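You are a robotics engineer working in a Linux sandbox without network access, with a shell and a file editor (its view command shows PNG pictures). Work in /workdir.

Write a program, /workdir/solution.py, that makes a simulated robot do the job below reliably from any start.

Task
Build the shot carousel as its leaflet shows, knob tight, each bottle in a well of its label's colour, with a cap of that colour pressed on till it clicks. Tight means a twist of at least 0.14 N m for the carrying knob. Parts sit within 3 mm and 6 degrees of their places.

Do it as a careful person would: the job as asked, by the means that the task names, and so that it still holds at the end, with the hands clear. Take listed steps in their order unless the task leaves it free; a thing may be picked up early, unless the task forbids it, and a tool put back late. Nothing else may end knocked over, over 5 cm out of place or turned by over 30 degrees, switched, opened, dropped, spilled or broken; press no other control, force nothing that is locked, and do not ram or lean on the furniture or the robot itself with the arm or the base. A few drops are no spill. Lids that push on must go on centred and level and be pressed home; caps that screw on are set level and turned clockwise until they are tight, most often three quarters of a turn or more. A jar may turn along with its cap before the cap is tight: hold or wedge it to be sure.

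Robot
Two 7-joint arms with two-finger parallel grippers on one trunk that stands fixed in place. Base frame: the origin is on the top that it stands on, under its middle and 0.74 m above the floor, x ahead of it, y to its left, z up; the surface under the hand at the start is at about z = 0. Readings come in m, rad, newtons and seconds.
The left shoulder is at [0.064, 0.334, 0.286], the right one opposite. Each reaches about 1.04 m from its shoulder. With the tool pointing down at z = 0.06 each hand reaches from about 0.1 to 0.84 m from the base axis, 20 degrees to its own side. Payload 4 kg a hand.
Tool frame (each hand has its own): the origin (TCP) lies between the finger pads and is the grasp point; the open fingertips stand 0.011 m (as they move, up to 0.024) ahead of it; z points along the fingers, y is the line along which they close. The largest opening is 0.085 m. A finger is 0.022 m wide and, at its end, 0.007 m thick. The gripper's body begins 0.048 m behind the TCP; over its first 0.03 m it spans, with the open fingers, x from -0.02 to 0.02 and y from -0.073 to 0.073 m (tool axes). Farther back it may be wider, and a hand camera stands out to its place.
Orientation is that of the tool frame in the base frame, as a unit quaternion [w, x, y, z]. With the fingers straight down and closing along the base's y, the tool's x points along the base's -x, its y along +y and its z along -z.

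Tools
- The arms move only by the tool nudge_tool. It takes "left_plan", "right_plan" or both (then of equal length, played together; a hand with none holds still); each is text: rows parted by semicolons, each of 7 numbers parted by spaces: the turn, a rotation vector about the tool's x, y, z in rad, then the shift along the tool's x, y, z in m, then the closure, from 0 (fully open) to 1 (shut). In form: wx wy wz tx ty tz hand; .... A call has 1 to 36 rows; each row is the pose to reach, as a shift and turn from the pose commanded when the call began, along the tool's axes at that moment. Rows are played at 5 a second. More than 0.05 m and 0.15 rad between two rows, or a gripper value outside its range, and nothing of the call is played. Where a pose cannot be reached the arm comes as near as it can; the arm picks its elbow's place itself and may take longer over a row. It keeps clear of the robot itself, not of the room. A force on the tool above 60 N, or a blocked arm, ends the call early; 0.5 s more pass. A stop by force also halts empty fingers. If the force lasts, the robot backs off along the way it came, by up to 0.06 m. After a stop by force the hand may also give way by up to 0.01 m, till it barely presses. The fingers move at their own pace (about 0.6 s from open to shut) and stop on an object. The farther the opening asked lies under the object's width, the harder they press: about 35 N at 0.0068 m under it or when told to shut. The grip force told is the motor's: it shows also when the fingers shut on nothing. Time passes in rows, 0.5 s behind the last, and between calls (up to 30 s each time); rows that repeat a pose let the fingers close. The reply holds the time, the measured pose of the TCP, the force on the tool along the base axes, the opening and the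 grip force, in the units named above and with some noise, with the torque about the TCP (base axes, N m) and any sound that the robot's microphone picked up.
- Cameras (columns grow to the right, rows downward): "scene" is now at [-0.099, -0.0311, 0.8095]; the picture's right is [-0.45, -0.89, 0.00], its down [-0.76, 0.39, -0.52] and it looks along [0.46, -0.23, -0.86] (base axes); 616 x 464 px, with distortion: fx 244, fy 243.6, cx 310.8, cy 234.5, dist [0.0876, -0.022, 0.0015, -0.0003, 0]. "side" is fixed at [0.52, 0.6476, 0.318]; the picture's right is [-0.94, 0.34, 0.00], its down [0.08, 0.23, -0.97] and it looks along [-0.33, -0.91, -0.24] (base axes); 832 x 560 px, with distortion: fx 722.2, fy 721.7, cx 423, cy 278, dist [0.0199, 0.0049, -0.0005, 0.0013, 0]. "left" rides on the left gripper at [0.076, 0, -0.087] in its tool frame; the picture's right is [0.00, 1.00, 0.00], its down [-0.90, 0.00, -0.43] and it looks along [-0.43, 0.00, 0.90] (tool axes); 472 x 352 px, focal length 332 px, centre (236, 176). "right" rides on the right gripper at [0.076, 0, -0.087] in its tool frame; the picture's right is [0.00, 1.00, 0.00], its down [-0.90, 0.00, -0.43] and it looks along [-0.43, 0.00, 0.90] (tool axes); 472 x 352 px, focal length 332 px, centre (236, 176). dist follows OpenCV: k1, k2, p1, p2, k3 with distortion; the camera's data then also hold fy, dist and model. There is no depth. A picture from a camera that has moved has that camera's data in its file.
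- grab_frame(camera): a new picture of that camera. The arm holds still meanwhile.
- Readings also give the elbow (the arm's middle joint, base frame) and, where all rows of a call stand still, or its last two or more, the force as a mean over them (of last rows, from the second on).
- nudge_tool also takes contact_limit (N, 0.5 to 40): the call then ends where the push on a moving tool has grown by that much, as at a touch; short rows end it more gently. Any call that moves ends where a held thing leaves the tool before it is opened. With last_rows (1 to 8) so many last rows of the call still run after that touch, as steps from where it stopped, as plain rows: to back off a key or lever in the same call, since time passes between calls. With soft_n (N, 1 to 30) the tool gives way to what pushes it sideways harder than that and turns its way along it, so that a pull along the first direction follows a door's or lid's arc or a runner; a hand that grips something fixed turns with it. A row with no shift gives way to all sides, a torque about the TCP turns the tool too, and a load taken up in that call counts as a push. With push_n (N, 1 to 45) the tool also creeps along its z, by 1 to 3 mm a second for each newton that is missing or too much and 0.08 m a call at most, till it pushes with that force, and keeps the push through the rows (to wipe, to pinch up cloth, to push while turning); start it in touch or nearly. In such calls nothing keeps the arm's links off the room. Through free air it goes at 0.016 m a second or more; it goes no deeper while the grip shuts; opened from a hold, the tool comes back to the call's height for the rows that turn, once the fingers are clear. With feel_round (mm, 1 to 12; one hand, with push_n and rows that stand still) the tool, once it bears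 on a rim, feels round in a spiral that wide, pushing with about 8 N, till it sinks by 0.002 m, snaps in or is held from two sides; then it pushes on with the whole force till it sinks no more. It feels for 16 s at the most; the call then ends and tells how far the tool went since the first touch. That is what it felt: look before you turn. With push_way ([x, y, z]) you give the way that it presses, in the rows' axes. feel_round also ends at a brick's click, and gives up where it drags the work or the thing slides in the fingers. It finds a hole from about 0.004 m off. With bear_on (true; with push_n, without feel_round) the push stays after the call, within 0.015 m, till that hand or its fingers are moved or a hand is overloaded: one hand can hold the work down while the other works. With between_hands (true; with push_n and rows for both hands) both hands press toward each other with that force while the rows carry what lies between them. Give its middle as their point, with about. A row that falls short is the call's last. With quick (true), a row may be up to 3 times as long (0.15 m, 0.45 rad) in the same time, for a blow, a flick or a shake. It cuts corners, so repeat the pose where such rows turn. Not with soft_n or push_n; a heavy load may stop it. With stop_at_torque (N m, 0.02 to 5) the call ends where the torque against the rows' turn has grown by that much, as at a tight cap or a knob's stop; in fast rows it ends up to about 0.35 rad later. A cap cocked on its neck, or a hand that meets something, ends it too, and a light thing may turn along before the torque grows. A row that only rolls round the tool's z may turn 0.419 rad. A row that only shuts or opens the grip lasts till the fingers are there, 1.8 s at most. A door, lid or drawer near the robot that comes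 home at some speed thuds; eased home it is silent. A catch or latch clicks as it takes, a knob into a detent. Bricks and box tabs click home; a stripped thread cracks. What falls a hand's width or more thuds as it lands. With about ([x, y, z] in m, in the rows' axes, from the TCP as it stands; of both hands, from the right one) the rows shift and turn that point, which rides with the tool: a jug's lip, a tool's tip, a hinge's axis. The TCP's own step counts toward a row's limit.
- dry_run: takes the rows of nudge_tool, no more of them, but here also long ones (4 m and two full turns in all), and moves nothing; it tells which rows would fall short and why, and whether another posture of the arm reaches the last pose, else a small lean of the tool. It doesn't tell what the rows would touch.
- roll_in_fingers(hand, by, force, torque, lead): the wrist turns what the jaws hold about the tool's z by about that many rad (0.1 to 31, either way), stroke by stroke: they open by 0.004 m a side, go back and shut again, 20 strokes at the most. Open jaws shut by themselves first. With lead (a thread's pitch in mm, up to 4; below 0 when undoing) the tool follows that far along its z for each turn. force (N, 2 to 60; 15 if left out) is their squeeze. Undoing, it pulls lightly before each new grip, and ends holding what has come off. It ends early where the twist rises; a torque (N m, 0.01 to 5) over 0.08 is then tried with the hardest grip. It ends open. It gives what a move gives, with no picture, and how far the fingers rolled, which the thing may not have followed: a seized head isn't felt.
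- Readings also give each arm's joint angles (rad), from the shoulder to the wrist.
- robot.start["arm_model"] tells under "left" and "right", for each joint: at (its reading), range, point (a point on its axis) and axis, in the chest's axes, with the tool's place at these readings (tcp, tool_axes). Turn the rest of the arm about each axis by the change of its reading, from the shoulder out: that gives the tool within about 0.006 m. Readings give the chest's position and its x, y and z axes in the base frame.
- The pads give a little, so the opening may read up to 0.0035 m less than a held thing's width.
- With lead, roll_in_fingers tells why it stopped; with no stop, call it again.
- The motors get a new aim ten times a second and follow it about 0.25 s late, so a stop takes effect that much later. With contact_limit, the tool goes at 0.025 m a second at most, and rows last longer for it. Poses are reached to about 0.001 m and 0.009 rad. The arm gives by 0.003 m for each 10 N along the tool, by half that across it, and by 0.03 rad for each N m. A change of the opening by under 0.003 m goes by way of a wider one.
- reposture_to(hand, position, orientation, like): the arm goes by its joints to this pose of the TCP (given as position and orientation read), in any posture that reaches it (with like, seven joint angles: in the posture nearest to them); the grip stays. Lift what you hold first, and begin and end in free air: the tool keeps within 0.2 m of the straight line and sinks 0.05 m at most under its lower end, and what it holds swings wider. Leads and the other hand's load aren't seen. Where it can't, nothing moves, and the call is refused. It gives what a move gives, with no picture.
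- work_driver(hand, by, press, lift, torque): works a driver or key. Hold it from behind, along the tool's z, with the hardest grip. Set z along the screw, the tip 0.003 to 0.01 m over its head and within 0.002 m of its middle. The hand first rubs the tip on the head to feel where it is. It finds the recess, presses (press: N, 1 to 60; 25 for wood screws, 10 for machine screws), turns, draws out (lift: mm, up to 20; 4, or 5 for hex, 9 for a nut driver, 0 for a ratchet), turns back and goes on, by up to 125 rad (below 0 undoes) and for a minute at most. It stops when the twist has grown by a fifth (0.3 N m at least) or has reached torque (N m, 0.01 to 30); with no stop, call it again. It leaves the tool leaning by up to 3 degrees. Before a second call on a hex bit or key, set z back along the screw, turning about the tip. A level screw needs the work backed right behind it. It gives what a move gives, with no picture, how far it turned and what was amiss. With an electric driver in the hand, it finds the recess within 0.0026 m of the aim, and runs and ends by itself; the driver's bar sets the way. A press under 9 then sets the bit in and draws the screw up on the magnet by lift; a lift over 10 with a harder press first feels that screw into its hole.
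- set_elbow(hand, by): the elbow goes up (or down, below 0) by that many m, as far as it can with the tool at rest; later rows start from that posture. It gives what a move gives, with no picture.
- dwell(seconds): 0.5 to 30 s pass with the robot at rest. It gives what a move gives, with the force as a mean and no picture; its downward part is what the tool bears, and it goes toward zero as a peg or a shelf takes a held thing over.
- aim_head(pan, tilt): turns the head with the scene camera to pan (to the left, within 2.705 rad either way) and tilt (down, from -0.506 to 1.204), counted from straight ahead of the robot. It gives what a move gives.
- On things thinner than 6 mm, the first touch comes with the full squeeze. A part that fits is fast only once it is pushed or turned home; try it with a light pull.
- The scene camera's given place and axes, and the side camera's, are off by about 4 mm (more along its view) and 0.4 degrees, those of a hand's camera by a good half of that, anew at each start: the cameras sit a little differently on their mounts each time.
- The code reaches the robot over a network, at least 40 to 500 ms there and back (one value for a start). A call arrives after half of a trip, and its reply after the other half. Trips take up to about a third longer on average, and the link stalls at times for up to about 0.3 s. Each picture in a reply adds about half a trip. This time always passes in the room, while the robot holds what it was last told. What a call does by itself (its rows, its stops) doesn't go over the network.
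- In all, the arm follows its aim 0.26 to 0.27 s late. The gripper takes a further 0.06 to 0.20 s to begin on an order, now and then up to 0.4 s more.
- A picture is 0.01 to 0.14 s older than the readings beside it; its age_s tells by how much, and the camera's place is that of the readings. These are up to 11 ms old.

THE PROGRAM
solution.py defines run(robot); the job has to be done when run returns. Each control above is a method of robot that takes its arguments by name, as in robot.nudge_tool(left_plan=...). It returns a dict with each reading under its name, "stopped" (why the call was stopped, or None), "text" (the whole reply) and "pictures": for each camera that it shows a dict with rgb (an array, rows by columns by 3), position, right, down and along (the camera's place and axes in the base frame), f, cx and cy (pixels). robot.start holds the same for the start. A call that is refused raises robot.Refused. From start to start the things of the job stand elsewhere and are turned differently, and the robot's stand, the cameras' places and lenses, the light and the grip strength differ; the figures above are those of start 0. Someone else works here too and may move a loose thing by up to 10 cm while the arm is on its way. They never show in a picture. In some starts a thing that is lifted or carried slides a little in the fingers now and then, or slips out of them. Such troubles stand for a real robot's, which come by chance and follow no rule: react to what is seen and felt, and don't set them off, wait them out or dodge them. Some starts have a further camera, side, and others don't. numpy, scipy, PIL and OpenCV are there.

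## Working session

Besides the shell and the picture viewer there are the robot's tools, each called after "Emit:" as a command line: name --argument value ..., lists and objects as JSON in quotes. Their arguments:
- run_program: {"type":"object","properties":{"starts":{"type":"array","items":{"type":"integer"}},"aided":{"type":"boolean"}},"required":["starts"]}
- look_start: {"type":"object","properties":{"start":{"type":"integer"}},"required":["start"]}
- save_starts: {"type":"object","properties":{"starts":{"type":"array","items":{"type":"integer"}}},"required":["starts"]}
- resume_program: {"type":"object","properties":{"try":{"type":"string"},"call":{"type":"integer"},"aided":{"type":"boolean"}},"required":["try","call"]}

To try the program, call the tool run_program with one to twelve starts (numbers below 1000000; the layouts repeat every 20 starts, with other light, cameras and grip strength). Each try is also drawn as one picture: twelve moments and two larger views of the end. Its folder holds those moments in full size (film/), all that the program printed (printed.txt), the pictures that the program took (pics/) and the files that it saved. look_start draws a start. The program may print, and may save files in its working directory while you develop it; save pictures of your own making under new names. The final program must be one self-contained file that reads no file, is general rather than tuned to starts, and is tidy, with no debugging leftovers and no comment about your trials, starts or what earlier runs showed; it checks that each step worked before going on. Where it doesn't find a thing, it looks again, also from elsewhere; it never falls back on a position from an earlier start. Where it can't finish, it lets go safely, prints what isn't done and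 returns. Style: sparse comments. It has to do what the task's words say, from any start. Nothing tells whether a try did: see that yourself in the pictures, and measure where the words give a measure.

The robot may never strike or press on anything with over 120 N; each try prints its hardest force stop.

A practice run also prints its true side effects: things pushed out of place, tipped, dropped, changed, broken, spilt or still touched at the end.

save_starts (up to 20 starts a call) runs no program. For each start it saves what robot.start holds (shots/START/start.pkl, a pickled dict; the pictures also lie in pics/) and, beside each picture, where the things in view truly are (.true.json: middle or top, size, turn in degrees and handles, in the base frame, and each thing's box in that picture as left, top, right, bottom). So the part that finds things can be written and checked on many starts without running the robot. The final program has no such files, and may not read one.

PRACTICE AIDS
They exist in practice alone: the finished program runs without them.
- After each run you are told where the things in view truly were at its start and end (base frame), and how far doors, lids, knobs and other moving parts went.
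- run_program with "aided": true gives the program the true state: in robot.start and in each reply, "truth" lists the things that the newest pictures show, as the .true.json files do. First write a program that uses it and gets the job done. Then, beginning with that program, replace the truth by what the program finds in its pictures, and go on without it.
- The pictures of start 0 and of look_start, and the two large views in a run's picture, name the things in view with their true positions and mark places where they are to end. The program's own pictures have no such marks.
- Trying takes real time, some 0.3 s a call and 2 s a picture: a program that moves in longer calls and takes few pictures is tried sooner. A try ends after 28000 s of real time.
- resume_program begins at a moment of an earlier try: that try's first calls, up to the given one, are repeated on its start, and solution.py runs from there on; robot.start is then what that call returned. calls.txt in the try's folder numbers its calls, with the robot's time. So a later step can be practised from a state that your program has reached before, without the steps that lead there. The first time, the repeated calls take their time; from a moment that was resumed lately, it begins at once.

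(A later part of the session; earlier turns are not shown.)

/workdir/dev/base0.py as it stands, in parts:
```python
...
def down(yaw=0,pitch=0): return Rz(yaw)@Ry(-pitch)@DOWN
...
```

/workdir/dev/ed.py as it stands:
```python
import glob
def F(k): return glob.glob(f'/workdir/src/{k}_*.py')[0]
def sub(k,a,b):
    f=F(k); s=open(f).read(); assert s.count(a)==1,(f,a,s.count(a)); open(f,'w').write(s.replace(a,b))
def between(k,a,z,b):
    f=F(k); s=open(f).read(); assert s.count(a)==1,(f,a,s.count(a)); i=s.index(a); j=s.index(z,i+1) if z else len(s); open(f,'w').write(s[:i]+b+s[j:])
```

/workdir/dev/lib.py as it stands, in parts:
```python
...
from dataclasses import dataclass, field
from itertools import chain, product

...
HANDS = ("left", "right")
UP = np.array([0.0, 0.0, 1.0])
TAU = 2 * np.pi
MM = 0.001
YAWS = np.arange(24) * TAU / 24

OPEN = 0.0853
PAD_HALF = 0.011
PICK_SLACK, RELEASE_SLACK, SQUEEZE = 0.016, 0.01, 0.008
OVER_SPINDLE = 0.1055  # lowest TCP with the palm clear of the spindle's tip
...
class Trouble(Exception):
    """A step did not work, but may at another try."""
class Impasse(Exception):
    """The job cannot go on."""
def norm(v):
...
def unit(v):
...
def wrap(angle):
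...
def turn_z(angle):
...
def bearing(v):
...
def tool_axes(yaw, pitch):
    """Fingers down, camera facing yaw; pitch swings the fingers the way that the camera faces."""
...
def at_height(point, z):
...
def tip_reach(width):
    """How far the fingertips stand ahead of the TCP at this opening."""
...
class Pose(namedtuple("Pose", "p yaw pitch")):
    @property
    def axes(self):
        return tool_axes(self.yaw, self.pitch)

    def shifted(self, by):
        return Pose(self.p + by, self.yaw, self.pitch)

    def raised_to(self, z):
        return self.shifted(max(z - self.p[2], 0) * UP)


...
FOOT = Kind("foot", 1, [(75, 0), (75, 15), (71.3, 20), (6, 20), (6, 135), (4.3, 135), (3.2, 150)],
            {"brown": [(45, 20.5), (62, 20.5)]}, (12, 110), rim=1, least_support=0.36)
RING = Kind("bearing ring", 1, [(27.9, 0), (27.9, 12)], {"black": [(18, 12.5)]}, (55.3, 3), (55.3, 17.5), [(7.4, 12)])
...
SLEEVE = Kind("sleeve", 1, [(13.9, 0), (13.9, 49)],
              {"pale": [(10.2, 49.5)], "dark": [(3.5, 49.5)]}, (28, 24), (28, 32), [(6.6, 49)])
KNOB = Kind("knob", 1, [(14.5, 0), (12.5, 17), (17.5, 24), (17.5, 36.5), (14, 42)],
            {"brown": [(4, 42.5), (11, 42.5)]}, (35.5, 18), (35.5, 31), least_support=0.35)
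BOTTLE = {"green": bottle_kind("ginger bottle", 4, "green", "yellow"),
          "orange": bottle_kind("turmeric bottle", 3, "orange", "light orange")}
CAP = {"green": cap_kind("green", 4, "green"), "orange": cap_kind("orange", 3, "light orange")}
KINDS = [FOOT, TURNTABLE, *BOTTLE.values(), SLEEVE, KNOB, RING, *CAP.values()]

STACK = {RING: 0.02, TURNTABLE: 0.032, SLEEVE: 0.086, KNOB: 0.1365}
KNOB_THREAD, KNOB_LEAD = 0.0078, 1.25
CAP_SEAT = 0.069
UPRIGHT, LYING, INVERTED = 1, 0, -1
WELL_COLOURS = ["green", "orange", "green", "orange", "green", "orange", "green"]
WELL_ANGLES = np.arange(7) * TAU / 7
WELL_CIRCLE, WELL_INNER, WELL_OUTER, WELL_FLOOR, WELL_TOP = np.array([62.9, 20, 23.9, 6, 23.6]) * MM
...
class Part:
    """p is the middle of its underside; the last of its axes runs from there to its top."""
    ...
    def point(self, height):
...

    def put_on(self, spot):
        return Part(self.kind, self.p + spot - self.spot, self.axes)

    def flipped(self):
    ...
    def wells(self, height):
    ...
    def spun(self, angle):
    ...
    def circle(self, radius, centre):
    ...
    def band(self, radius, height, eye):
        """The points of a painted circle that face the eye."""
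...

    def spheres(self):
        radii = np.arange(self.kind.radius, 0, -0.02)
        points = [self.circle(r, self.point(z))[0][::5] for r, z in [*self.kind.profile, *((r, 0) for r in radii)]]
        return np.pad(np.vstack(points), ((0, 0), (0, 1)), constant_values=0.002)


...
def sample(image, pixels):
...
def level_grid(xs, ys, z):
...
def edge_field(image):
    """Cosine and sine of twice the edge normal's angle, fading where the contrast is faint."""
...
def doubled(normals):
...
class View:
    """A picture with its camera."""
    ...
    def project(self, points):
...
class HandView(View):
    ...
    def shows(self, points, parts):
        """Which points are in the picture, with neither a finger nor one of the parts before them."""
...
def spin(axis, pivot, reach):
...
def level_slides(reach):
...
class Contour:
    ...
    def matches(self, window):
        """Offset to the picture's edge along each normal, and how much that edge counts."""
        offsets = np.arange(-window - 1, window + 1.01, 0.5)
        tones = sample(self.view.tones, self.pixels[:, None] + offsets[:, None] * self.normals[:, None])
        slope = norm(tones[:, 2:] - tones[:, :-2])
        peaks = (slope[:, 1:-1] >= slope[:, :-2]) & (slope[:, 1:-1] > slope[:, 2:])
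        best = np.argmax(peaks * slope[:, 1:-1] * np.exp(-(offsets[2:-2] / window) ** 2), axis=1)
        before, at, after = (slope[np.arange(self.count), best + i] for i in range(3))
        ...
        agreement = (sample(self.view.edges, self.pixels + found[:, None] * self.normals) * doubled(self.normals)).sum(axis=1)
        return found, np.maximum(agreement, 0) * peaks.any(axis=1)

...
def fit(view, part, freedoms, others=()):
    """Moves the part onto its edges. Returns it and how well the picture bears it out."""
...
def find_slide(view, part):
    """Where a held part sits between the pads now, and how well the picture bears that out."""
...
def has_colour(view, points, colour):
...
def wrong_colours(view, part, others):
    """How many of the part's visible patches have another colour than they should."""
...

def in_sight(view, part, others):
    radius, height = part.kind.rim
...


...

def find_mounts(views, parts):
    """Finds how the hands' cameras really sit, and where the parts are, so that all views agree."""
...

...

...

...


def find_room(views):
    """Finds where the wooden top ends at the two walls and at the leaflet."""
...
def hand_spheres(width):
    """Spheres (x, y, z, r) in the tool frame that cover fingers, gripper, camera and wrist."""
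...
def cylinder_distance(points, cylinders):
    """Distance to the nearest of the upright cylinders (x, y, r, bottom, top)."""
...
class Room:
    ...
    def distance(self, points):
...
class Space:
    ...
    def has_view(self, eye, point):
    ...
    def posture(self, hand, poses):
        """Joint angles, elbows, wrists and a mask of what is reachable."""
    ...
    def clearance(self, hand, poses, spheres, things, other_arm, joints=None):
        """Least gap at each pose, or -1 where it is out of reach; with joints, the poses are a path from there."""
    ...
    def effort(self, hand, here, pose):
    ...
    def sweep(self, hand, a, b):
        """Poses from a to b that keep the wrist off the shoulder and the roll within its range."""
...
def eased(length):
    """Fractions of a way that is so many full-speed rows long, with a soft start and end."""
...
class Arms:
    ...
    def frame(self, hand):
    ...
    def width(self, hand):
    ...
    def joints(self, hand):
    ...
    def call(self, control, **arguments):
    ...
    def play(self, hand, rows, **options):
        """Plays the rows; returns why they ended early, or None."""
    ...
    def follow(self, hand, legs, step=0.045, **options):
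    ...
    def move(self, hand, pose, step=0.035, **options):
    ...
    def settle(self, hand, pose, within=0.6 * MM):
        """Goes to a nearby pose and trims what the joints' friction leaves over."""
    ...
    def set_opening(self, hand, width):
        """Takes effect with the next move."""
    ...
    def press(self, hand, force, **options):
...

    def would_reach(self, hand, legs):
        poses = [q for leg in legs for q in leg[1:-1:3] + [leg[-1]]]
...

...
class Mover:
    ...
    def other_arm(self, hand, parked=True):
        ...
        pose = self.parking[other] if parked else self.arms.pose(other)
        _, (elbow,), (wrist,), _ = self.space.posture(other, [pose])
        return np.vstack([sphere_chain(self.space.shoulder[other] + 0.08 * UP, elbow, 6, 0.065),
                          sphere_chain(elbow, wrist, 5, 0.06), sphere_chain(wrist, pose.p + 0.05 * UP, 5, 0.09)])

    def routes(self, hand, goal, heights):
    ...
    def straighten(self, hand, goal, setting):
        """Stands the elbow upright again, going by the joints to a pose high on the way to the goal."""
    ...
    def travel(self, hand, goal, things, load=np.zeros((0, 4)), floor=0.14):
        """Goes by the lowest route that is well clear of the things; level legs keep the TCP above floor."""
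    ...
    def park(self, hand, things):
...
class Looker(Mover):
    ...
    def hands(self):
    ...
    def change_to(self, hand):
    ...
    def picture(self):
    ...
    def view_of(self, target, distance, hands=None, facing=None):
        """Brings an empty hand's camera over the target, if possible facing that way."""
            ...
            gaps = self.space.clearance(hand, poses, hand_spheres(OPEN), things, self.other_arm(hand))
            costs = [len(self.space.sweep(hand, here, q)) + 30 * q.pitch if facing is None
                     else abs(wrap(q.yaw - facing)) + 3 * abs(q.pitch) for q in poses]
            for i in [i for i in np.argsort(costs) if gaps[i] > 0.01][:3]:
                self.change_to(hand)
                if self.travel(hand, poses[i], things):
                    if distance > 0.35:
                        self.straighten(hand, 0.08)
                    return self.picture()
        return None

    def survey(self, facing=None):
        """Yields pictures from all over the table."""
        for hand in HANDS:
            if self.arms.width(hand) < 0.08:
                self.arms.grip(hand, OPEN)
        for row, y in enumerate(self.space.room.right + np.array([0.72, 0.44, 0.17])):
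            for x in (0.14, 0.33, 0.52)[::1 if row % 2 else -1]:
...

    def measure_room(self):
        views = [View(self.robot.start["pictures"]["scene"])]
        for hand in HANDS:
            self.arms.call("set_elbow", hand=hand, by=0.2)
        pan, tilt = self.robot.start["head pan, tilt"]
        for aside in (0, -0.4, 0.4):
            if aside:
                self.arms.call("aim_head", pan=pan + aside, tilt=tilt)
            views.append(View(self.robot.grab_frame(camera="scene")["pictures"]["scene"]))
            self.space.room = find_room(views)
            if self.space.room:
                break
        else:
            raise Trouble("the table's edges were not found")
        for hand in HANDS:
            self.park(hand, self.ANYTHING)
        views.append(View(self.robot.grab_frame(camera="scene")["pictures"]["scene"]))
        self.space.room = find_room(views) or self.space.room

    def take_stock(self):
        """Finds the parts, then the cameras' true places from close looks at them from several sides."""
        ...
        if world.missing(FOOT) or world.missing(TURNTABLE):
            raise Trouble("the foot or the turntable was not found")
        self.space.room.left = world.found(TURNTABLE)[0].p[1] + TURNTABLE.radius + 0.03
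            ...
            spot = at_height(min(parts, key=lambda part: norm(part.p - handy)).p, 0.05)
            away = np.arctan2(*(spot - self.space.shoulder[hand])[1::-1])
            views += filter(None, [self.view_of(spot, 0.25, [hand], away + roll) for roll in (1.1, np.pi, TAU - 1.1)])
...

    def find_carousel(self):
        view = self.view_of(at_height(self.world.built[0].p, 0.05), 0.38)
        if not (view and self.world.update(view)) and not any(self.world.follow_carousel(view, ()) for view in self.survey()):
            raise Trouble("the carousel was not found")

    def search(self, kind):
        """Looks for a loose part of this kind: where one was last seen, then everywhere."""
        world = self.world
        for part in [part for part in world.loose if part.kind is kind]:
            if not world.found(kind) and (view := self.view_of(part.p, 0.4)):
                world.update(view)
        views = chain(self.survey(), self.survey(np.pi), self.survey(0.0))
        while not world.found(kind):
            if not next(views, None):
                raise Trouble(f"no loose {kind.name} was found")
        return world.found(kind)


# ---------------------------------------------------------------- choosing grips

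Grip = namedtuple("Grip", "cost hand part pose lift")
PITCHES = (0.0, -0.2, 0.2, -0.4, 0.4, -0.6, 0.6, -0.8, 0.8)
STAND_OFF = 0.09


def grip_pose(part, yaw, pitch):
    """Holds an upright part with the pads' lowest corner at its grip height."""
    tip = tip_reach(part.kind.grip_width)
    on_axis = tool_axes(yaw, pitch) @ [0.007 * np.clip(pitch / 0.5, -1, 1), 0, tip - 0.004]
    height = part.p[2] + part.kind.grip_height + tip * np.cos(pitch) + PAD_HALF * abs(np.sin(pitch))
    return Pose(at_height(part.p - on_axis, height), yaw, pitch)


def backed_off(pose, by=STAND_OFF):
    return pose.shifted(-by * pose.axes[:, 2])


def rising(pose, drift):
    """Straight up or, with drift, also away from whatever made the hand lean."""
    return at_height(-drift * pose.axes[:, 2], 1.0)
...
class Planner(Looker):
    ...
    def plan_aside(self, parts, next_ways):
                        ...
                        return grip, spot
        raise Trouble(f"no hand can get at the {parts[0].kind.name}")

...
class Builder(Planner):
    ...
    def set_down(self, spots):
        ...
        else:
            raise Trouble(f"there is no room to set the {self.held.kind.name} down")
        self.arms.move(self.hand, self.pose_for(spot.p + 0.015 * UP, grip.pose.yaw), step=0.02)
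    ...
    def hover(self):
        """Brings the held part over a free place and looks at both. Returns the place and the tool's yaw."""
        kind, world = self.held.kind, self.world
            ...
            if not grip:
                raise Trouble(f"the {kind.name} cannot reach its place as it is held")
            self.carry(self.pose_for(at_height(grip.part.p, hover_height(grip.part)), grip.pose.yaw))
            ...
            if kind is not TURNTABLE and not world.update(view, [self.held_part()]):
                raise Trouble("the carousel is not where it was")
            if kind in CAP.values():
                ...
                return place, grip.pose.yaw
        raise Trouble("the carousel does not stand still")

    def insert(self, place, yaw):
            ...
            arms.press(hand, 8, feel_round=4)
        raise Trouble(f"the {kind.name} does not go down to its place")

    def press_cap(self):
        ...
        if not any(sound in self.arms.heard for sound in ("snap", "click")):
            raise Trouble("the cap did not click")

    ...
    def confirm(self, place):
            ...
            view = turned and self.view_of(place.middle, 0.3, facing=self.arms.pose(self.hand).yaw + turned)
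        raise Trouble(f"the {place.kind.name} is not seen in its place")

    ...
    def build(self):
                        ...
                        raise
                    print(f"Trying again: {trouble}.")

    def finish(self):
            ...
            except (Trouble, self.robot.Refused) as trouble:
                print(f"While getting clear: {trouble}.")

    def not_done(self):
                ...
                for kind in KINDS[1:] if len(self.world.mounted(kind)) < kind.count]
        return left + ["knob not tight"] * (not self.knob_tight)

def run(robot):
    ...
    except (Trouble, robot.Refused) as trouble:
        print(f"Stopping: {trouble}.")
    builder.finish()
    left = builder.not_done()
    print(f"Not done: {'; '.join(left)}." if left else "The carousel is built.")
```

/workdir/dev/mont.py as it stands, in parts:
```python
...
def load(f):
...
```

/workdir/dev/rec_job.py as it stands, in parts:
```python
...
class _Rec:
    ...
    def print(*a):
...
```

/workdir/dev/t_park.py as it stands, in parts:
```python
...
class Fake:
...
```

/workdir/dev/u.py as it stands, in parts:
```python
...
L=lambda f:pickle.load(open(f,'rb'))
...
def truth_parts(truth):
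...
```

```bash
cd /workdir; for s in 014_start2 015_start20 015_start23 015_start26 015_start27 015_start28; do echo == $s; grep -E "insert/(lower|press)|hover/look" runs/$s/log.txt | awk '/hover/{if(n>1)printf "%s\n",buf; buf=$0; sub(/hover.*held=/,"",buf); n=0; next}{n++; l=$0; sub(/^[0-9]+ insert\//,"",l); sub(/ t[0-9]+ [lr]/,"",l); sub(/Tz.* w[0-9.]+/,"",l); buf=buf "\n    " substr(l,1,110)} END{if(n>1)print buf}' | head -40; done; grep short runs/015_start24/log.txt | head -2 | cut -c1-400
```

```text
== 014_start2
== 015_start20
== 015_start23
164 ('turntable', [0.2, 0.0, 53.7], -0.002)
    lower/move [349.3, 69.7, 121.4] F[0.8, -1.1, -3.6]   stopped in row 25 (left hand): the force on the tool chan
    press [343.8, 77.9, 101.5] F[0.0, -1.1, 3.9]   
    lower/move [343.7, 78.0, 101.5] F[0.4, -2.1, 0.6]   
190 ('sleeve', [-0.6, 0.0, 47.4], -0.002)
    lower/move [347.6, 73.3, 196.7] F[-0.6, 0.3, 0.2]   stopped in row 4 (left hand): the force on the tool change
    press [344.1, 77.0, 133.4] F[-0.3, 0.1, 0.8]   stopped in row 6 (left hand): it sank and bears again, or is he
    lower/move [344.2, 77.0, 133.3] F[0.3, -0.4, 1.8]   
217 ('knob', [0.1, 0.0, 40.5], -0.002)
    lower/move [346.8, 74.2, 189.9] F[0.0, -0.4, 0.2]   stopped in row 5 (left hand): the force on the tool change
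    press [343.6, 77.5, 185.0] F[-1.0, -0.5, 0.5]   stopped in row 6 (left hand): it sank and bears again, or is h
    lower/move [343.6, 77.5, 185.0] F[-1.5, -0.4, 2.7]   
288 ('ginger bottle', [-1.3, 0.0, 91.0], 0.01)
    lower/move [375.9, 129.5, 134.4] F[0.1, -0.3, 0.8]   stopped in row 7 (right hand): the force on the tool chan
    press [378.6, 126.6, 133.2] F[3.0, 1.6, 5.5]   
    lower/move [378.8, 127.4, 133.6] F[0.4, -0.9, 2.1]   stopped in row 4 (right hand): the force on the tool chan
    press [377.4, 127.1, 132.3] F[3.0, 0.1, 6.1]   
    lower/move [377.7, 127.3, 132.8] F[1.3, 1.3, 2.1]   stopped in row 3 (right hand): the force on the tool chang
    press [373.7, 129.9, 131.2] F[-1.2, 0.2, 7.3]   
    lower/move [373.4, 129.8, 131.3] F[0.7, 0.3, 2.8]   stopped in row 3 (right hand): the force on the tool chang
    press [372.9, 129.0, 130.7] F[3.0, 0.7, 6.6]   
533 ('orange cap', [0.3, 0.0, 28.9], 0.0)
    lower/move [342.0, 15.5, 135.9] F[0.6, -0.3, 1.1]  snap stopped in row 9 (left hand): the force on the tool ch
    press [343.3, 12.3, 134.1] F[0.6, 1.7, 5.6]   
    lower/move [343.1, 12.8, 134.6] F[0.9, 0.8, 2.2]   stopped in row 2 (left hand): the force on the tool changed
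== 015_start26
171 ('knob', [0.5, 0.0, 41.1], 0.001)
    lower/move [298.1, 52.5, 190.6] F[-0.2, -0.7, 0.3]   stopped in row 4 (right hand): the force on the tool chan
    press [300.3, 50.7, 185.1] F[-0.3, 1.2, 0.8]   stopped in row 6 (right hand): it sank and bears again, or is h
    lower/move [300.3, 50.7, 185.1] F[-0.5, -0.5, 3.1]   
== 015_start27
138 ('sleeve', [-0.1, 0.0, 47.4], -0.0)
    lower/move [281.9, -46.7, 181.4] F[0.8, -1.1, -0.6]   stopped in row 9 (right hand): the force on the tool cha
    press [280.6, -47.6, 133.1] F[2.4, 4.9, 7.0]   
    lower/move [280.7, -47.1, 133.0] F[0.7, -0.2, 0.0]   stopped in row 2 (right hand): the force on the tool chan
423 ('green cap', [-4.5, 0.0, 30.2], 0.201)
    lower/move [216.5, -49.4, 137.9] F[-0.7, -0.1, 1.2]  snap stopped in row 9 (left hand): the force on the tool 
    press [214.8, -53.5, 136.8] F[0.0, 0.8, 7.2]   
    lower/move [214.9, -52.9, 137.1] F[-0.4, 0.3, 0.8]   stopped in row 3 (left hand): the force on the tool chang
== 015_start28
140 ('turntable', [-0.0, 0.0, 55.1], 0.001)
    lower/move [339.0, 49.5, 204.0] F[0.3, 0.9, -2.7]   stopped in row 4 (right hand): the force on the tool chang
    press [324.9, 52.0, 148.0] F[-3.3, 0.0, 1.5]   
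    lower/move [324.0, 51.1, 132.4] F[-3.0, -0.1, -1.6]   stopped in row 6 (right hand): the force on the tool cha
    press [325.3, 55.0, 126.4] F[-6.9, -0.8, 7.9]   
    lower/move [324.9, 55.0, 126.4] F[-5.6, 0.1, 1.9]   stopped in row 3 (right hand): the force on the tool chang
    press [328.6, 48.2, 126.6] F[-2.1, 0.6, 6.9]   
    lower/move [328.5, 48.0, 126.6] F[-0.9, 0.9, 0.6]   stopped in row 3 (right hand): the force on the tool chang
    press [332.5, 39.6, 125.1] F[1.5, 0.2, 7.7]   
235 ('turntable', [0.1, 0.0, 54.4], 0.002)
    lower/move [405.1, -3.2, 108.5] F[0.6, 2.1, -3.9]   stopped in row 29 (right hand): the force on the tool chan
    press [399.9, -8.7, 101.3] F[0.7, 1.5, 6.0]   
    lower/move [399.7, -9.6, 101.5] F[2.5, 2.4, -2.0]   stopped in row 3 (right hand): the force on the tool chang
258 ('sleeve', [-0.7, 0.0, 47.3], 0.002)
    lower/move [405.0, -5.5, 206.7] F[0.1, -0.7, 0.3]   stopped in row 4 (right hand): the force on the tool chang
    press [401.0, -8.7, 143.2] F[0.1, -0.4, 0.6]   stopped in row 6 (right hand): it sank and bears again, or is h
    lower/move [401.0, -8.5, 143.1] F[-0.3, -0.5, 2.6]   
286 ('knob', [-0.2, 0.0, 40.6], -0.002)
    lower/move [404.9, -4.4, 190.0] F[0.2, -0.6, 0.6]   stopped in row 5 (right hand): the force on the tool chang
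    press [400.4, -9.1, 184.6] F[0.6, -0.1, 0.4]   stopped in row 6 (right hand): it sank and bears again, or is h
    lower/move [400.4, -9.1, 184.6] F[-1.6, 1.3, 2.7]   
```

```bash
cd /workdir; grep -B3 -A9 "insert/lower" runs/015_start26/log.txt | grep -A14 -B4 -m1 "tighten" | cut -c1-200; grep -E "insert/lower|press_cap" runs/015_start23/log.txt | tail -11 | cut -c1-150
```

```text
176 insert/lower/move t290 r [298.1, 52.5, 190.6] F[-0.2, -0.7, 0.3] Tz0.01 w35.6  stopped in row 4 (right hand): the force on the tool changed by as much as was asked
178 insert/look_at_held/picture PIC held=('knob', [0.5, 0.0, 41.1], 0.001)
179 insert/press t296 r [300.3, 50.7, 185.1] F[-0.3, 1.2, 0.8] Tz0.01 w35.6  stopped in row 6 (right hand): it sank and bears again, or is held from two sides
180 insert/lower/move t297 r [300.3, 50.7, 185.1] F[-0.5, -0.5, 3.1] Tz-0.01 w35.6  
181 tighten_knob t362 r [298.4, 50.6, 182.1] F[0.2, 0.1, 0.2] Tz0.01 w51.6  
182 tighten_knob t431 r [299.5, 50.8, 178.9] F[-0.4, -0.4, -0.4] Tz-0.04 w52.0  
183 tighten_knob t486 r [298.5, 50.7, 177.3] F[-0.4, -0.2, -0.3] Tz0.03 w51.0  the twist at the wrist rose to the torque asked for
184 tighten_knob/grip t488 r [298.5, 50.7, 177.5] F[-0.4, 0.8, 1.3] Tz0.02 w35.0  
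185 tighten_knob/press t489 r [298.5, 50.7, 177.4] F[-2.1, -2.7, 12.3] Tz0.0 w35.0  
186 tighten_knob t491 r [298.5, 50.7, 177.4] F[-1.4, -0.3, 1.1] Tz-0.13 w35.0  stopped in row 3 (right hand): the torque grew by the amount asked
187 tighten_knob/grip t492 r [298.5, 50.7, 177.3] F[0.7, 0.0, 0.6] Tz0.0 w51.7  
188 withdraw/move t494 r [295.4, 51.2, 266.8] F[-0.5, -0.5, -0.2] Tz-0.01 w51.7  
190 confirm/picture PIC held=None
--
201 hover/look_at_held/picture PIC held=('ginger bottle', [-1.2, 0.0, 91.9], 0.003)
202 insert t516 r [237.2, 65.1, 151.4] F[-0.2, 0.4, 0.6] Tz0.0 w22.6  
203 insert/settle/move t517 r [238.1, 65.5, 152.6] F[-0.4, 0.4, -0.2] Tz-0.01 w22.6  
204 insert/lower/move t519 r [239.6, 64.5, 129.5] F[-0.5, -0.2, 1.9] Tz-0.01 w22.6  
205 release/grip t521 r [239.8, 64.2, 127.8] F[-0.1, 0.4, 0.7] Tz0.01 w32.5  
434 insert/lower/move t1034 r [294.6, 36.9, 136.7] F[0.5, 0.4, -0.9] Tz-0.03 w30.5 snap stopped in row 9 (right hand): the force on the tool changed b
435 press_cap/press t1036 r [294.8, 38.2, 135.8] F[-1.2, -3.1, 13.8] Tz-0.02 w30.5  
457 insert/lower/move t1076 l [392.2, 35.6, 136.7] F[0.5, 0.2, 2.0] Tz-0.02 w30.0  
458 press_cap/press t1078 l [393.3, 33.6, 134.9] F[0.6, 1.0, 15.2] Tz-0.03 w30.0 snap 
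477 insert/lower/move t1111 l [283.6, 91.5, 135.6] F[-0.4, 0.1, 3.1] Tz0.01 w30.4 snap 
478 press_cap/press t1113 l [283.7, 91.4, 135.2] F[-2.0, 1.4, 14.6] Tz0.03 w30.4  
514 insert/lower/move t1180 l [369.5, 134.7, 136.0] F[0.5, -0.2, 2.5] Tz0.0 w31.0 snap 
515 press_cap/press t1182 l [370.1, 134.3, 135.3] F[-1.2, 2.5, 16.1] Tz-0.04 w31.0  
537 insert/lower/move t1217 l [342.0, 15.5, 135.9] F[0.6, -0.3, 1.1] Tz-0.02 w30.8 snap stopped in row 9 (left hand): the force on the tool changed by
541 insert/lower/move t1238 l [343.1, 12.8, 134.6] F[0.9, 0.8, 2.2] Tz0.03 w30.8  stopped in row 2 (left hand): the force on the tool changed by as mu
542 press_cap/press t1240 l [342.7, 11.7, 133.5] F[-0.2, 2.9, 14.6] Tz-0.01 w30.8  
```

```bash
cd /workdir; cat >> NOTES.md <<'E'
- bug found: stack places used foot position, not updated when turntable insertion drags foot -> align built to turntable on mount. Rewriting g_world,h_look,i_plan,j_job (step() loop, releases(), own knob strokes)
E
cat > src/i_plan.py <<'E'
# ---------------------------------------------------------------- choosing grips

Grip = namedtuple("Grip", "cost hand part pose lift")
PITCHES = (0.0, -0.2, 0.2, -0.4, 0.4, -0.6, 0.6, -0.8, 0.8)
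RIGHTING_PITCHES = (-0.8, 0.8, 0.6, -1.0, -0.6)
STAND_OFF = 0.09


def grip_pose(part, yaw, pitch):
    """Holds a lying part across its axis, a standing one with the pads' lowest corner at its grip height."""
    tip, lean = tip_reach(part.grip_width), np.clip(pitch / 0.5, -1, 1)
    if part.stance == LYING:
        yaw += wrap(2 * (bearing(part.axes[:, 2]) - yaw)) / 2
        return Pose(part.point(part.kind.side_height) - tool_axes(yaw, pitch) @ [0.003 * lean, 0, tip - 0.008], yaw, pitch)
    ahead, lowest = (0.007 * lean, part.kind.grip_height) if part.stance == UPRIGHT else (0, 0.003)
    on_axis = tool_axes(yaw, pitch) @ [ahead, 0, tip - 0.004]
    height = part.spot[2] + lowest + tip * np.cos(pitch) + PAD_HALF * abs(np.sin(pitch))
    return Pose(at_height(part.p - on_axis, height), yaw, pitch)


def in_tool_frame(part, p, axes):
    held = part.moved(-p @ axes, axes.T)
    return held.flipped() if part.kind in REVERSIBLE and held.axes[2, 2] > 0 else held


def rest_pose(held, spot, yaw=0.0):
    """The tool pose that puts the held part on the spot, as near to upright as the wrist allows."""
    upright = np.arctan2(-held.axes[0, 2], -held.axes[2, 2])
    pitch = next(pitch for pitch in upright - np.sign(upright) * np.arange(3) * TAU / 4 if abs(pitch) < 1.1)
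    return Pose(spot - held.moved(0, tool_axes(yaw, pitch)).spot, yaw, pitch)


def carried(held, pose):
    return held.moved(pose.p, pose.axes)


def rights(grip):
    """Whether the grip lets its part be set down nearer to upright than it is."""
    held = in_tool_frame(grip.part, grip.pose.p, grip.pose.axes)
    return carried(held, rest_pose(held, UP)).stance > grip.part.stance


def backed_off(pose, by=STAND_OFF):
    return pose.shifted(-by * pose.axes[:, 2])


def rising(pose, drift):
    """Straight up or, with drift, also away from whatever made the hand lean."""
    return at_height(-drift * pose.axes[:, 2], 1.0)


def hover_height(place):
    """How high a part's underside is held while its place is looked at."""
    if place.spot[2] < 0.01:
        return 0.11
    return 0.135 if place.kind in BOTTLE.values() else 0.185


class Planner(Looker):
    """Chooses hand, grip and, where a part has to change either, a spot to set it down."""

    def __init__(self, robot):
        super().__init__(robot)
        self.failed = []

    def failures_at(self, pose):
        return sum(norm(pose.p - bad.p) < 0.02 and abs(wrap(pose.yaw - bad.yaw)) < 0.6 for bad in self.failed)

    def roomy(self, hand, part, poses, opening, drift=0.0):
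        """Grips in those poses that leave room to come to the part and to lift it, the best first."""
        spheres, other_arm = hand_spheres(opening), self.other_arm(hand)
        things = self.world.cylinders(but=part)
        if part.kind in STACK and part.spot[2] > 0.01:
            things, poses = [], [q.raised_to(OVER_SPINDLE) for q in poses]
        lift = hover_height(part) - part.spot[2]
        top = max(lift, 0.195 - part.spot[2])
        gaps = np.full(len(poses), 0.015)
        laden = np.vstack([spheres, in_tool_frame(part, poses[0].p, poses[0].axes).spheres()])
        for back, up in [(back, 0) for back in (0, 0.02, 0.05, STAND_OFF)] + [(0, up) for up in (0.015, 0.04, 0.075, lift, top)]:
            way = [backed_off(q, back).shifted(up * rising(q, drift)) for q in poses]
            gaps = np.minimum(gaps, self.space.clearance(hand, way, laden if drift * up else spheres, things, other_arm))
            poses, gaps = [q for q, gap in zip(poses, gaps) if gap > 0], gaps[gaps > 0]
            if not poses:
                return []
        here = self.arms.pose(hand)
        grips = [Grip(self.space.effort(hand, here, q) - 4000 * gap + 30 * self.failures_at(q), hand, part, q, lift * rising(q, drift))
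                 for q, gap in zip(poses, gaps)]
        return sorted(grips, key=lambda grip: grip.cost)

    def grips(self, hand, parts, pitch, slack=PICK_SLACK, drift=0.0):
        grips = []
        for part in parts:
            yaws = bearing(part.axes[:, 2]) + np.array([0, np.pi]) if part.stance == LYING else YAWS
            grips += self.roomy(hand, part, [grip_pose(part, yaw, pitch) for yaw in yaws], part.grip_width + slack, drift)
        return sorted(grips, key=lambda grip: grip.cost)

    def ways_in(self, kind):
        """Each hand and pitch with which a part of this kind can be put on the carousel."""
        for pitch, hand in product(PITCHES[:1 if kind is KNOB else 5], self.hands()):
            if self.grips(hand, self.world.places(kind), pitch, RELEASE_SLACK):
                yield hand, pitch

    def plan_direct(self, parts):
        for hand, pitch in self.ways_in(parts[0].kind):
            if grips := self.grips(hand, [part for part in parts if part.stance == UPRIGHT], pitch):
                return grips[0]
        return None

    def free_spots(self, part):
        """Spots on the table for the part, the roomy and near ones first."""
        room = self.space.room
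        points = level_grid(np.arange(0.1, room.back, 0.02), np.arange(room.right, room.left, 0.02), 0.0).reshape(-1, 3)
        carousel = (*self.world.built[0].p[:2], TURNTABLE.radius + 0.02 * (part.kind is not TURNTABLE), 0, 1)
        things = np.vstack([self.world.cylinders(but=part), self.space.stands, carousel]) * [1, 1, 1, 0, 1]
        gaps = np.minimum(cylinder_distance(points, things), room.distance(points)) - part.footprint
        spots = []
        for i in np.argsort(0.1 * norm(points - part.spot) - np.minimum(gaps, 0.07)):
            if gaps[i] > 0.008 and all(norm(points[i] - spot) > 0.04 for spot in spots):
                spots.append(points[i])
        return spots

    def is_handy(self, part, ways_in):
        """Whether the part could be taken up there for its next step."""
        if part.stance == UPRIGHT:
            return not ways_in or any(self.grips(hand, [part], pitch) for hand, pitch in ways_in)
        return any(any(map(rights, self.grips(hand, [part], pitch))) for hand, pitch in product(self.hands(), RIGHTING_PITCHES[:2]))

    def releases(self, hand, held, origin, spots, choosy):
        """Spots and yaws at which the held part can be set down; if choosy, only handy ones."""
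        ways_in = list(islice(self.ways_in(held.kind), 2))
        for spot in spots:
            poses = [rest_pose(held, spot, yaw) for yaw in YAWS]
            grips = self.roomy(hand, carried(held, poses[0]), poses, origin.grip_width + PICK_SLACK)
            for grip in grips:
                landed = carried(held, grip.pose)
                if self.world.has_room(landed) and (not choosy or self.is_handy(landed, ways_in)):
                    yield spot, grip.pose.yaw
                    break
                if landed.stance != LYING:
                    break

    def plan_aside(self, parts):
        """A grip with which one of the parts can be set down more handily, if possible nearer to upright."""
        fallen = [part for part in parts if part.stance != UPRIGHT]
        for righting, choosy in (True, True), (True, False), (False, True):
            for drift, pitch, hand in product((0.0, 0.6, 1.3), RIGHTING_PITCHES if righting else PITCHES, self.hands()):
                grips = self.grips(hand, fallen if righting else parts, pitch, PICK_SLACK, drift)
                if grip := next((grip for grip in grips if rights(grip) == righting), None):
                    held = in_tool_frame(grip.part, grip.pose.p, grip.pose.axes)
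                    if any(self.releases(hand, held, grip.part, self.free_spots(grip.part), choosy)):
                        return grip
        return None


E
cat > src/j_job.py <<'E'
# ---------------------------------------------------------------- handling

class Handler(Planner):
    """Picks parts up and sets them down. Held is the part in the tool's frame, origin the same where it was taken."""

    def __init__(self, robot):
        super().__init__(robot)
        self.held = self.origin = None

    def held_part(self):
        return self.held.moved(*self.arms.frame(self.hand))

    def hold(self, part):
        self.held = in_tool_frame(part, *self.arms.frame(self.hand))
        self.held.p[1] = 0

    def check_hold(self):
        if self.arms.width(self.hand) < self.origin.grip_width - SQUEEZE + 1.5 * MM:
            fallen, self.held = self.held_part(), None
            self.world.loose[fallen.put_on(at_height(fallen.p, 0.0))] = self.world.loose[self.origin] = 0
            raise Trouble(f"the {fallen.kind.name} has slipped out of the fingers")

    def look_at_held(self):
        """Takes a picture and follows any slide of the part. Returns the picture and whether the hold is still good."""
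        view = self.picture()
        self.check_hold()
        before = self.held_part()
        part, support = find_slide(view, before)
        seen = support > 0.85 * part.kind.least_support
        if seen:
            self.hold(read_label(view, part))
        return view, seen and norm(part.axes[:, 2] - before.axes[:, 2]) < 0.12 and norm(part.middle - before.middle) < 0.4 * part.kind.height

    def carry(self, spot, yaw):
        floor = 0.11 + self.arms.frame(self.hand)[0][2] - self.held_part().spot[2]
        return self.travel(self.hand, rest_pose(self.held, spot, yaw), self.world.cylinders(), self.held.spheres(), floor)

    def approach(self, grip):
        """Brings the open hand before the part and takes a picture."""
        self.change_to(grip.hand)
        self.arms.set_opening(grip.hand, grip.part.grip_width + PICK_SLACK)
        if not self.travel(grip.hand, backed_off(grip.pose), self.world.cylinders()):
            raise Trouble(f"there is no way to the {grip.part.kind.name}")
        return self.picture()

    def reach_round(self, part, pose):
        if self.arms.move(self.hand, pose, step=0.005, contact_limit=5):
            raise Trouble(f"the fingers met something at the {part.kind.name}")

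    def close_on(self, part, pose):
        hand, arms = self.hand, self.arms
        arms.settle(hand, pose, within=MM)
        arms.grip(hand, part.grip_width - SQUEEZE)
        if abs(arms.width(hand) - part.grip_width) > 3.5 * MM:
            arms.grip(hand, part.grip_width + PICK_SLACK)
            raise Trouble(f"the fingers did not close on the {part.kind.name}")

    def pick(self, grip):
        _, hand, part, pose, lift = grip
        world, arms = self.world, self.arms
        self.failed.append(pose)
        votes, stance = world.loose[part], part.axes[:, 2]
        world.update(self.approach(grip))
        seen = world.loose.get(part, 0) > votes
        if seen and part.axes[:, 2] @ stance < 0.9:
            raise Trouble(f"the {part.kind.name} is turned another way than it seemed")
        world.loose[part] = 0
        if not seen:
            raise Trouble(f"the {part.kind.name} is not where it was")
        pose = grip_pose(part, pose.yaw, pose.pitch)
        gaps = self.space.clearance(hand, [backed_off(pose, by) for by in (0, 0.02, 0.05)], hand_spheres(arms.width(hand)),
                                    world.cylinders(but=part), self.other_arm(hand))
        if gaps.min() < -1.5 * MM:
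            raise Trouble(f"something stands too near the {part.kind.name}")
        self.reach_round(part, pose)
        self.close_on(part, pose)
        self.failed.pop()
        del world.loose[part]
        self.hold(part)
        self.origin = part
        arms.move(hand, pose.shifted(lift), step=0.025)
        self.check_hold()

    def lower(self, pose, force):
        self.arms.move(self.hand, pose, step=0.004, contact_limit=force)
        self.check_hold()
        return self.held_part().spot[2]

    def raise_held(self, height):
        if (rise := height - self.held_part().spot[2]) > 0.002:
            self.arms.move(self.hand, self.arms.pose(self.hand).shifted(rise * UP), step=0.02)
        self.check_hold()

    def let_go(self):
        self.arms.grip(self.hand, self.origin.grip_width + RELEASE_SLACK)
        self.held = None
        self.withdraw()

    def withdraw(self):
        self.arms.move(self.hand, backed_off(self.arms.pose(self.hand)), step=0.025)

    def try_spot(self, spot, yaw):
        """Sets the held part down there, if the spot looks and feels free."""
        if not self.carry(spot + 0.11 * UP, yaw):
            return False
        self.world.update(self.look_at_held()[0], [self.held_part()])
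        pose = rest_pose(self.held, spot, yaw)
        landed = carried(self.held, pose)
        if not (self.world.has_room(landed) and self.roomy(self.hand, landed, [pose], self.origin.grip_width + RELEASE_SLACK)):
            return False
        if not any(self.lower(pose.shifted(-0.002 * UP), force) < gap for force, gap in ((3, 0.004), (6, 0.004), (9, 0.014))):
            self.raise_held(0.11)
            return False
        self.world.loose[landed] = 1
        self.let_go()
        self.world.update(self.picture())
        return True

    def set_down(self):
        spots = self.free_spots(self.origin)
        choices = chain(self.releases(self.hand, self.held, self.origin, spots, choosy=True),
                        self.releases(self.hand, self.held, self.origin, [*spots, self.origin.spot], choosy=False))
        if not any(self.try_spot(*choice) for choice in islice(choices, 3)):
            raise Trouble(f"there is no room to set the {self.held.kind.name} down")

    def move_aside(self, parts):
        """Puts one of the parts in a handier place or, if they are hemmed in, a neighbour."""
        near = [other for part in parts for other in self.world.neighbours(part, 0.12)[:3]]
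        grip = next(filter(None, map(self.plan_aside, [parts, *([other] for other in near)])), None)
        if not grip:
            raise Trouble(f"no hand can get at the {parts[0].kind.name}")
        self.pick(grip)
        self.set_down()

    def get_clear(self):
        """Leaves the work and frees the hand."""
        hand = self.hand
        if self.held:
            self.check_hold()
            over_carousel = norm((self.held_part().p - self.world.built[0].p)[:2]) < TURNTABLE.radius + self.held.kind.radius
            self.raise_held(0.185 if over_carousel else 0.11)
            self.set_down()
        elif self.arms.pose(hand).p[2] < 0.11 or cylinder_distance(self.arms.pose(hand).p, self.world.cylinders()) < 0.04:
            self.withdraw()


# ---------------------------------------------------------------- the job

class Builder(Handler):
    def __init__(self, robot):
        super().__init__(robot)
        self.regrips = 0
        self.knob_turned, self.knob_tight = 0.0, False

    def hover(self):
        """Brings the held part over a free place and looks at both. Returns the place and the tool's yaw."""
        kind, world = self.held.kind, self.world
        for _ in range(3):
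            grips = self.grips(self.hand, world.places(kind), rest_pose(self.held, UP).pitch, RELEASE_SLACK)
            grip = next((g for g in grips[:12:4] if self.carry(at_height(g.part.p, hover_height(g.part)), g.pose.yaw)), None)
            if not grip:
                raise Trouble(f"the {kind.name} cannot reach its place as it is held")
            view, well_held = self.look_at_held()
            if self.held.kind is not kind:
                raise Trouble(f"what is held is no {kind.name}")
            if not well_held and self.regrips < 3:
                self.regrips += 1
                raise Trouble(f"the {kind.name} has slid too far in the fingers")
            if kind is not TURNTABLE and not world.update(view, [self.held_part()]):
                raise Trouble("the carousel is not where it was")
            if kind in CAP.values():
                bottle = min(world.built, key=lambda part: norm(part.point(CAP_SEAT) - grip.part.p))
                bottle.p = (recognise(view, bottle, [*world.parts(but=bottle), self.held_part()], 0.003) or bottle).p
            place = min(world.places(kind), key=lambda place: norm(place.p - grip.part.p))
            if norm(place.p - grip.part.p) < 0.008:
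                return place, grip.pose.yaw
        raise Trouble("the carousel does not stand still")

    def clicked(self):
        return any(sound in self.arms.heard for sound in ("snap", "click"))

    def insert(self, place, yaw):
        """Lowers the held part to its place, feeling for the opening where it catches. Returns whether it went in."""
        kind, hand, arms = place.kind, self.hand, self.arms
        mouth = FOOT.height if kind in STACK else place.p[2] + WELL_TOP - WELL_FLOOR
        inside = max((mouth + place.p[2]) / 2, mouth - 0.028)
        high, above, seated = (rest_pose(self.held, at_height(place.p, z), yaw) for z in (hover_height(place) - 0.008, mouth + 0.005, place.p[2]))
        arms.follow(hand, [[arms.pose(hand), high, above]], step=0.02)
        arms.settle(hand, above)
        self.check_hold()
        arms.heard = ""
        for may_feel in (kind is not TURNTABLE and kind not in CAP.values(), False):
            here = arms.pose(hand)
            depth = here.p[2] - max(seated.p[2], OVER_SPINDLE) + 1.5 * MM
            if self.lower(here.shifted(-depth * UP), 4) < inside or (kind in CAP.values() and self.clicked()):
                return True
            if may_feel:
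                arms.press(hand, 8, feel_round=4)
        self.raise_held(hover_height(place))
        return False

    def press_cap(self):
        for force in (15, 30):
            self.arms.press(self.hand, force)
            if self.clicked():
                return
        raise Trouble("the cap did not click")

    def free_turn(self, way):
        """How far the hand can turn on the spot, anticlockwise (1) or clockwise (-1)."""
        hand, pose = self.hand, self.arms.pose(self.hand)
        angles = np.arange(0, max(1.9 - way * self.space.roll(hand, pose), 0.25), 0.1)
        poses = [pose._replace(yaw=pose.yaw + way * angle) for angle in angles]
        gaps = self.space.clearance(hand, poses, hand_spheres(0.05), [], self.other_arm(hand), self.arms.joints(hand))
        return angles[np.minimum.accumulate(gaps) > min(gaps[0], 0.005) - 0.002][-1]

    def start_thread(self):
        spot, yaw = self.held_part().spot, self.arms.pose(self.hand).yaw
        self.knob_turned = self.free_turn(-1)
        poses = [rest_pose(self.held, spot, yaw - angle) for angle in np.linspace(0, self.knob_turned, 12)]
        self.arms.follow(self.hand, [poses], push_n=5)

    def tighten_knob(self):
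        """Runs the knob down in strokes till it is snug, then tightens it while bearing on the foot."""
        arms, (knob,) = self.arms, self.world.mounted(KNOB)
        grip = next((grip for hand in self.hands() for grip in self.grips(hand, [knob], 0.0)), None)
        if not grip or not self.world.update(self.approach(grip)):
            raise Trouble("the knob cannot be reached")
        hand, snug = self.hand, False
        self.reach_round(knob, grip_pose(knob, grip.pose.yaw, 0.0))
        for _ in range(30):
            knob.p[2] = STACK[KNOB] - KNOB_LEAD * min(self.knob_turned, KNOB_TURN) / TAU
            arms.twist(hand, -self.free_turn(1), 0.4)
            self.close_on(knob, grip_pose(knob, arms.pose(hand).yaw, 0.0))
            stroke, roll = self.free_turn(-1), self.space.roll(hand, arms.pose(hand))
            if snug:
                arms.press(hand, 12)
                snug = self.knob_tight = arms.twist(hand, min(stroke, 0.5), 0.015, push_n=12, stop_at_torque=KNOB_TORQUE)
            else:
                rate = 0.4 if self.knob_turned + stroke < 0.8 * KNOB_TURN else 0.12
                snug = arms.twist(hand, stroke, rate, push_n=5, stop_at_torque=0.1)
            self.knob_turned += roll - self.space.roll(hand, arms.pose(hand))
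            arms.grip(hand, KNOB.grip_width + PICK_SLACK)
            if self.knob_tight:
                break
        self.withdraw()
        if not self.knob_tight or self.knob_turned < 0.6 * KNOB_TURN:
            self.knob_tight = False
            raise Impasse("the knob does not run down its thread")
        self.world.update(self.picture())

    def confirm(self, place):
        """Looks whether the part sits in its place, from other sides if need be."""
        world, view = self.world, self.picture()
        for turned in (2.0, -2.0, None):
            if view and world.check_place(view, place):
                world.update(view)
                return
            view = turned and self.view_of(place.middle, 0.3, facing=self.arms.pose(self.hand).yaw + turned)
        if place.kind not in CAP.values():
            raise Trouble(f"the {place.kind.name} is not seen in its place")
        world.mount(place)

    def add(self, grip):
        kind = grip.part.kind
        self.pick(grip)
        for _ in range(2):
            place, yaw = self.hover()
            if self.insert(place, yaw):
                break
        else:
            raise Trouble(f"the {kind.name} does not go down to its place")
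        if kind in CAP.values():
            self.press_cap()
        if kind is KNOB:
            self.start_thread()
        self.let_go()
        self.confirm(place)

    def step(self):
        """Does the next thing that brings the job on."""
        world = self.world
        if not world.built:
            return self.take_stock()
        self.clear_doubts()
        if world.mounted(KNOB) and not self.knob_tight:
            return self.tighten_knob()
        kind = next(kind for kind in LEAFLET_ORDER if world.unmounted(kind))
        if not world.found(kind):
            return self.search(kind)
        if kind is TURNTABLE:
            in_the_way = [part for part in world.neighbours(world.built[0], kind.radius + 0.008) if part.kind is not kind]
            if in_the_way:
                return self.move_aside(in_the_way[:1])
        if grip := self.plan_direct(world.found(kind)):
            return self.add(grip)
        return self.move_aside(world.found(kind))

    def not_done(self):
        left = [f"{self.world.unmounted(kind)} x {kind.name} not in place" for kind in LEAFLET_ORDER if self.world.unmounted(kind)]
        return left + ["knob not tight"] * (not self.knob_tight)

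    def advance(self):
        """Works until one more item of the job is done."""
        left, upset = self.not_done(), False
        self.regrips = 0
        for _ in range(MOST_STEPS):
            try:
                if upset:
                    self.get_clear()
                    self.find_carousel()
                upset = False
                self.step()
            except Trouble as trouble:
                print(f"Trying again: {trouble}.")
                upset = True
            if not upset and self.not_done() != left:
                return
        raise Impasse("the same step keeps failing")

    def finish(self):
        for step in (self.get_clear, self.get_clear, lambda: self.park(self.hand, self.world.cylinders())):
            try:
                step()
            except (Trouble, self.robot.Refused) as trouble:
                print(f"While getting clear: {trouble}.")


def run(robot):
    builder = Builder(robot)
    try:
        builder.measure_room()
        while builder.not_done():
            builder.advance()
    except (Trouble, Impasse, robot.Refused) as trouble:
        print(f"Stopping: {trouble}.")
    if builder.space.room:
        builder.finish()
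    left = builder.not_done()
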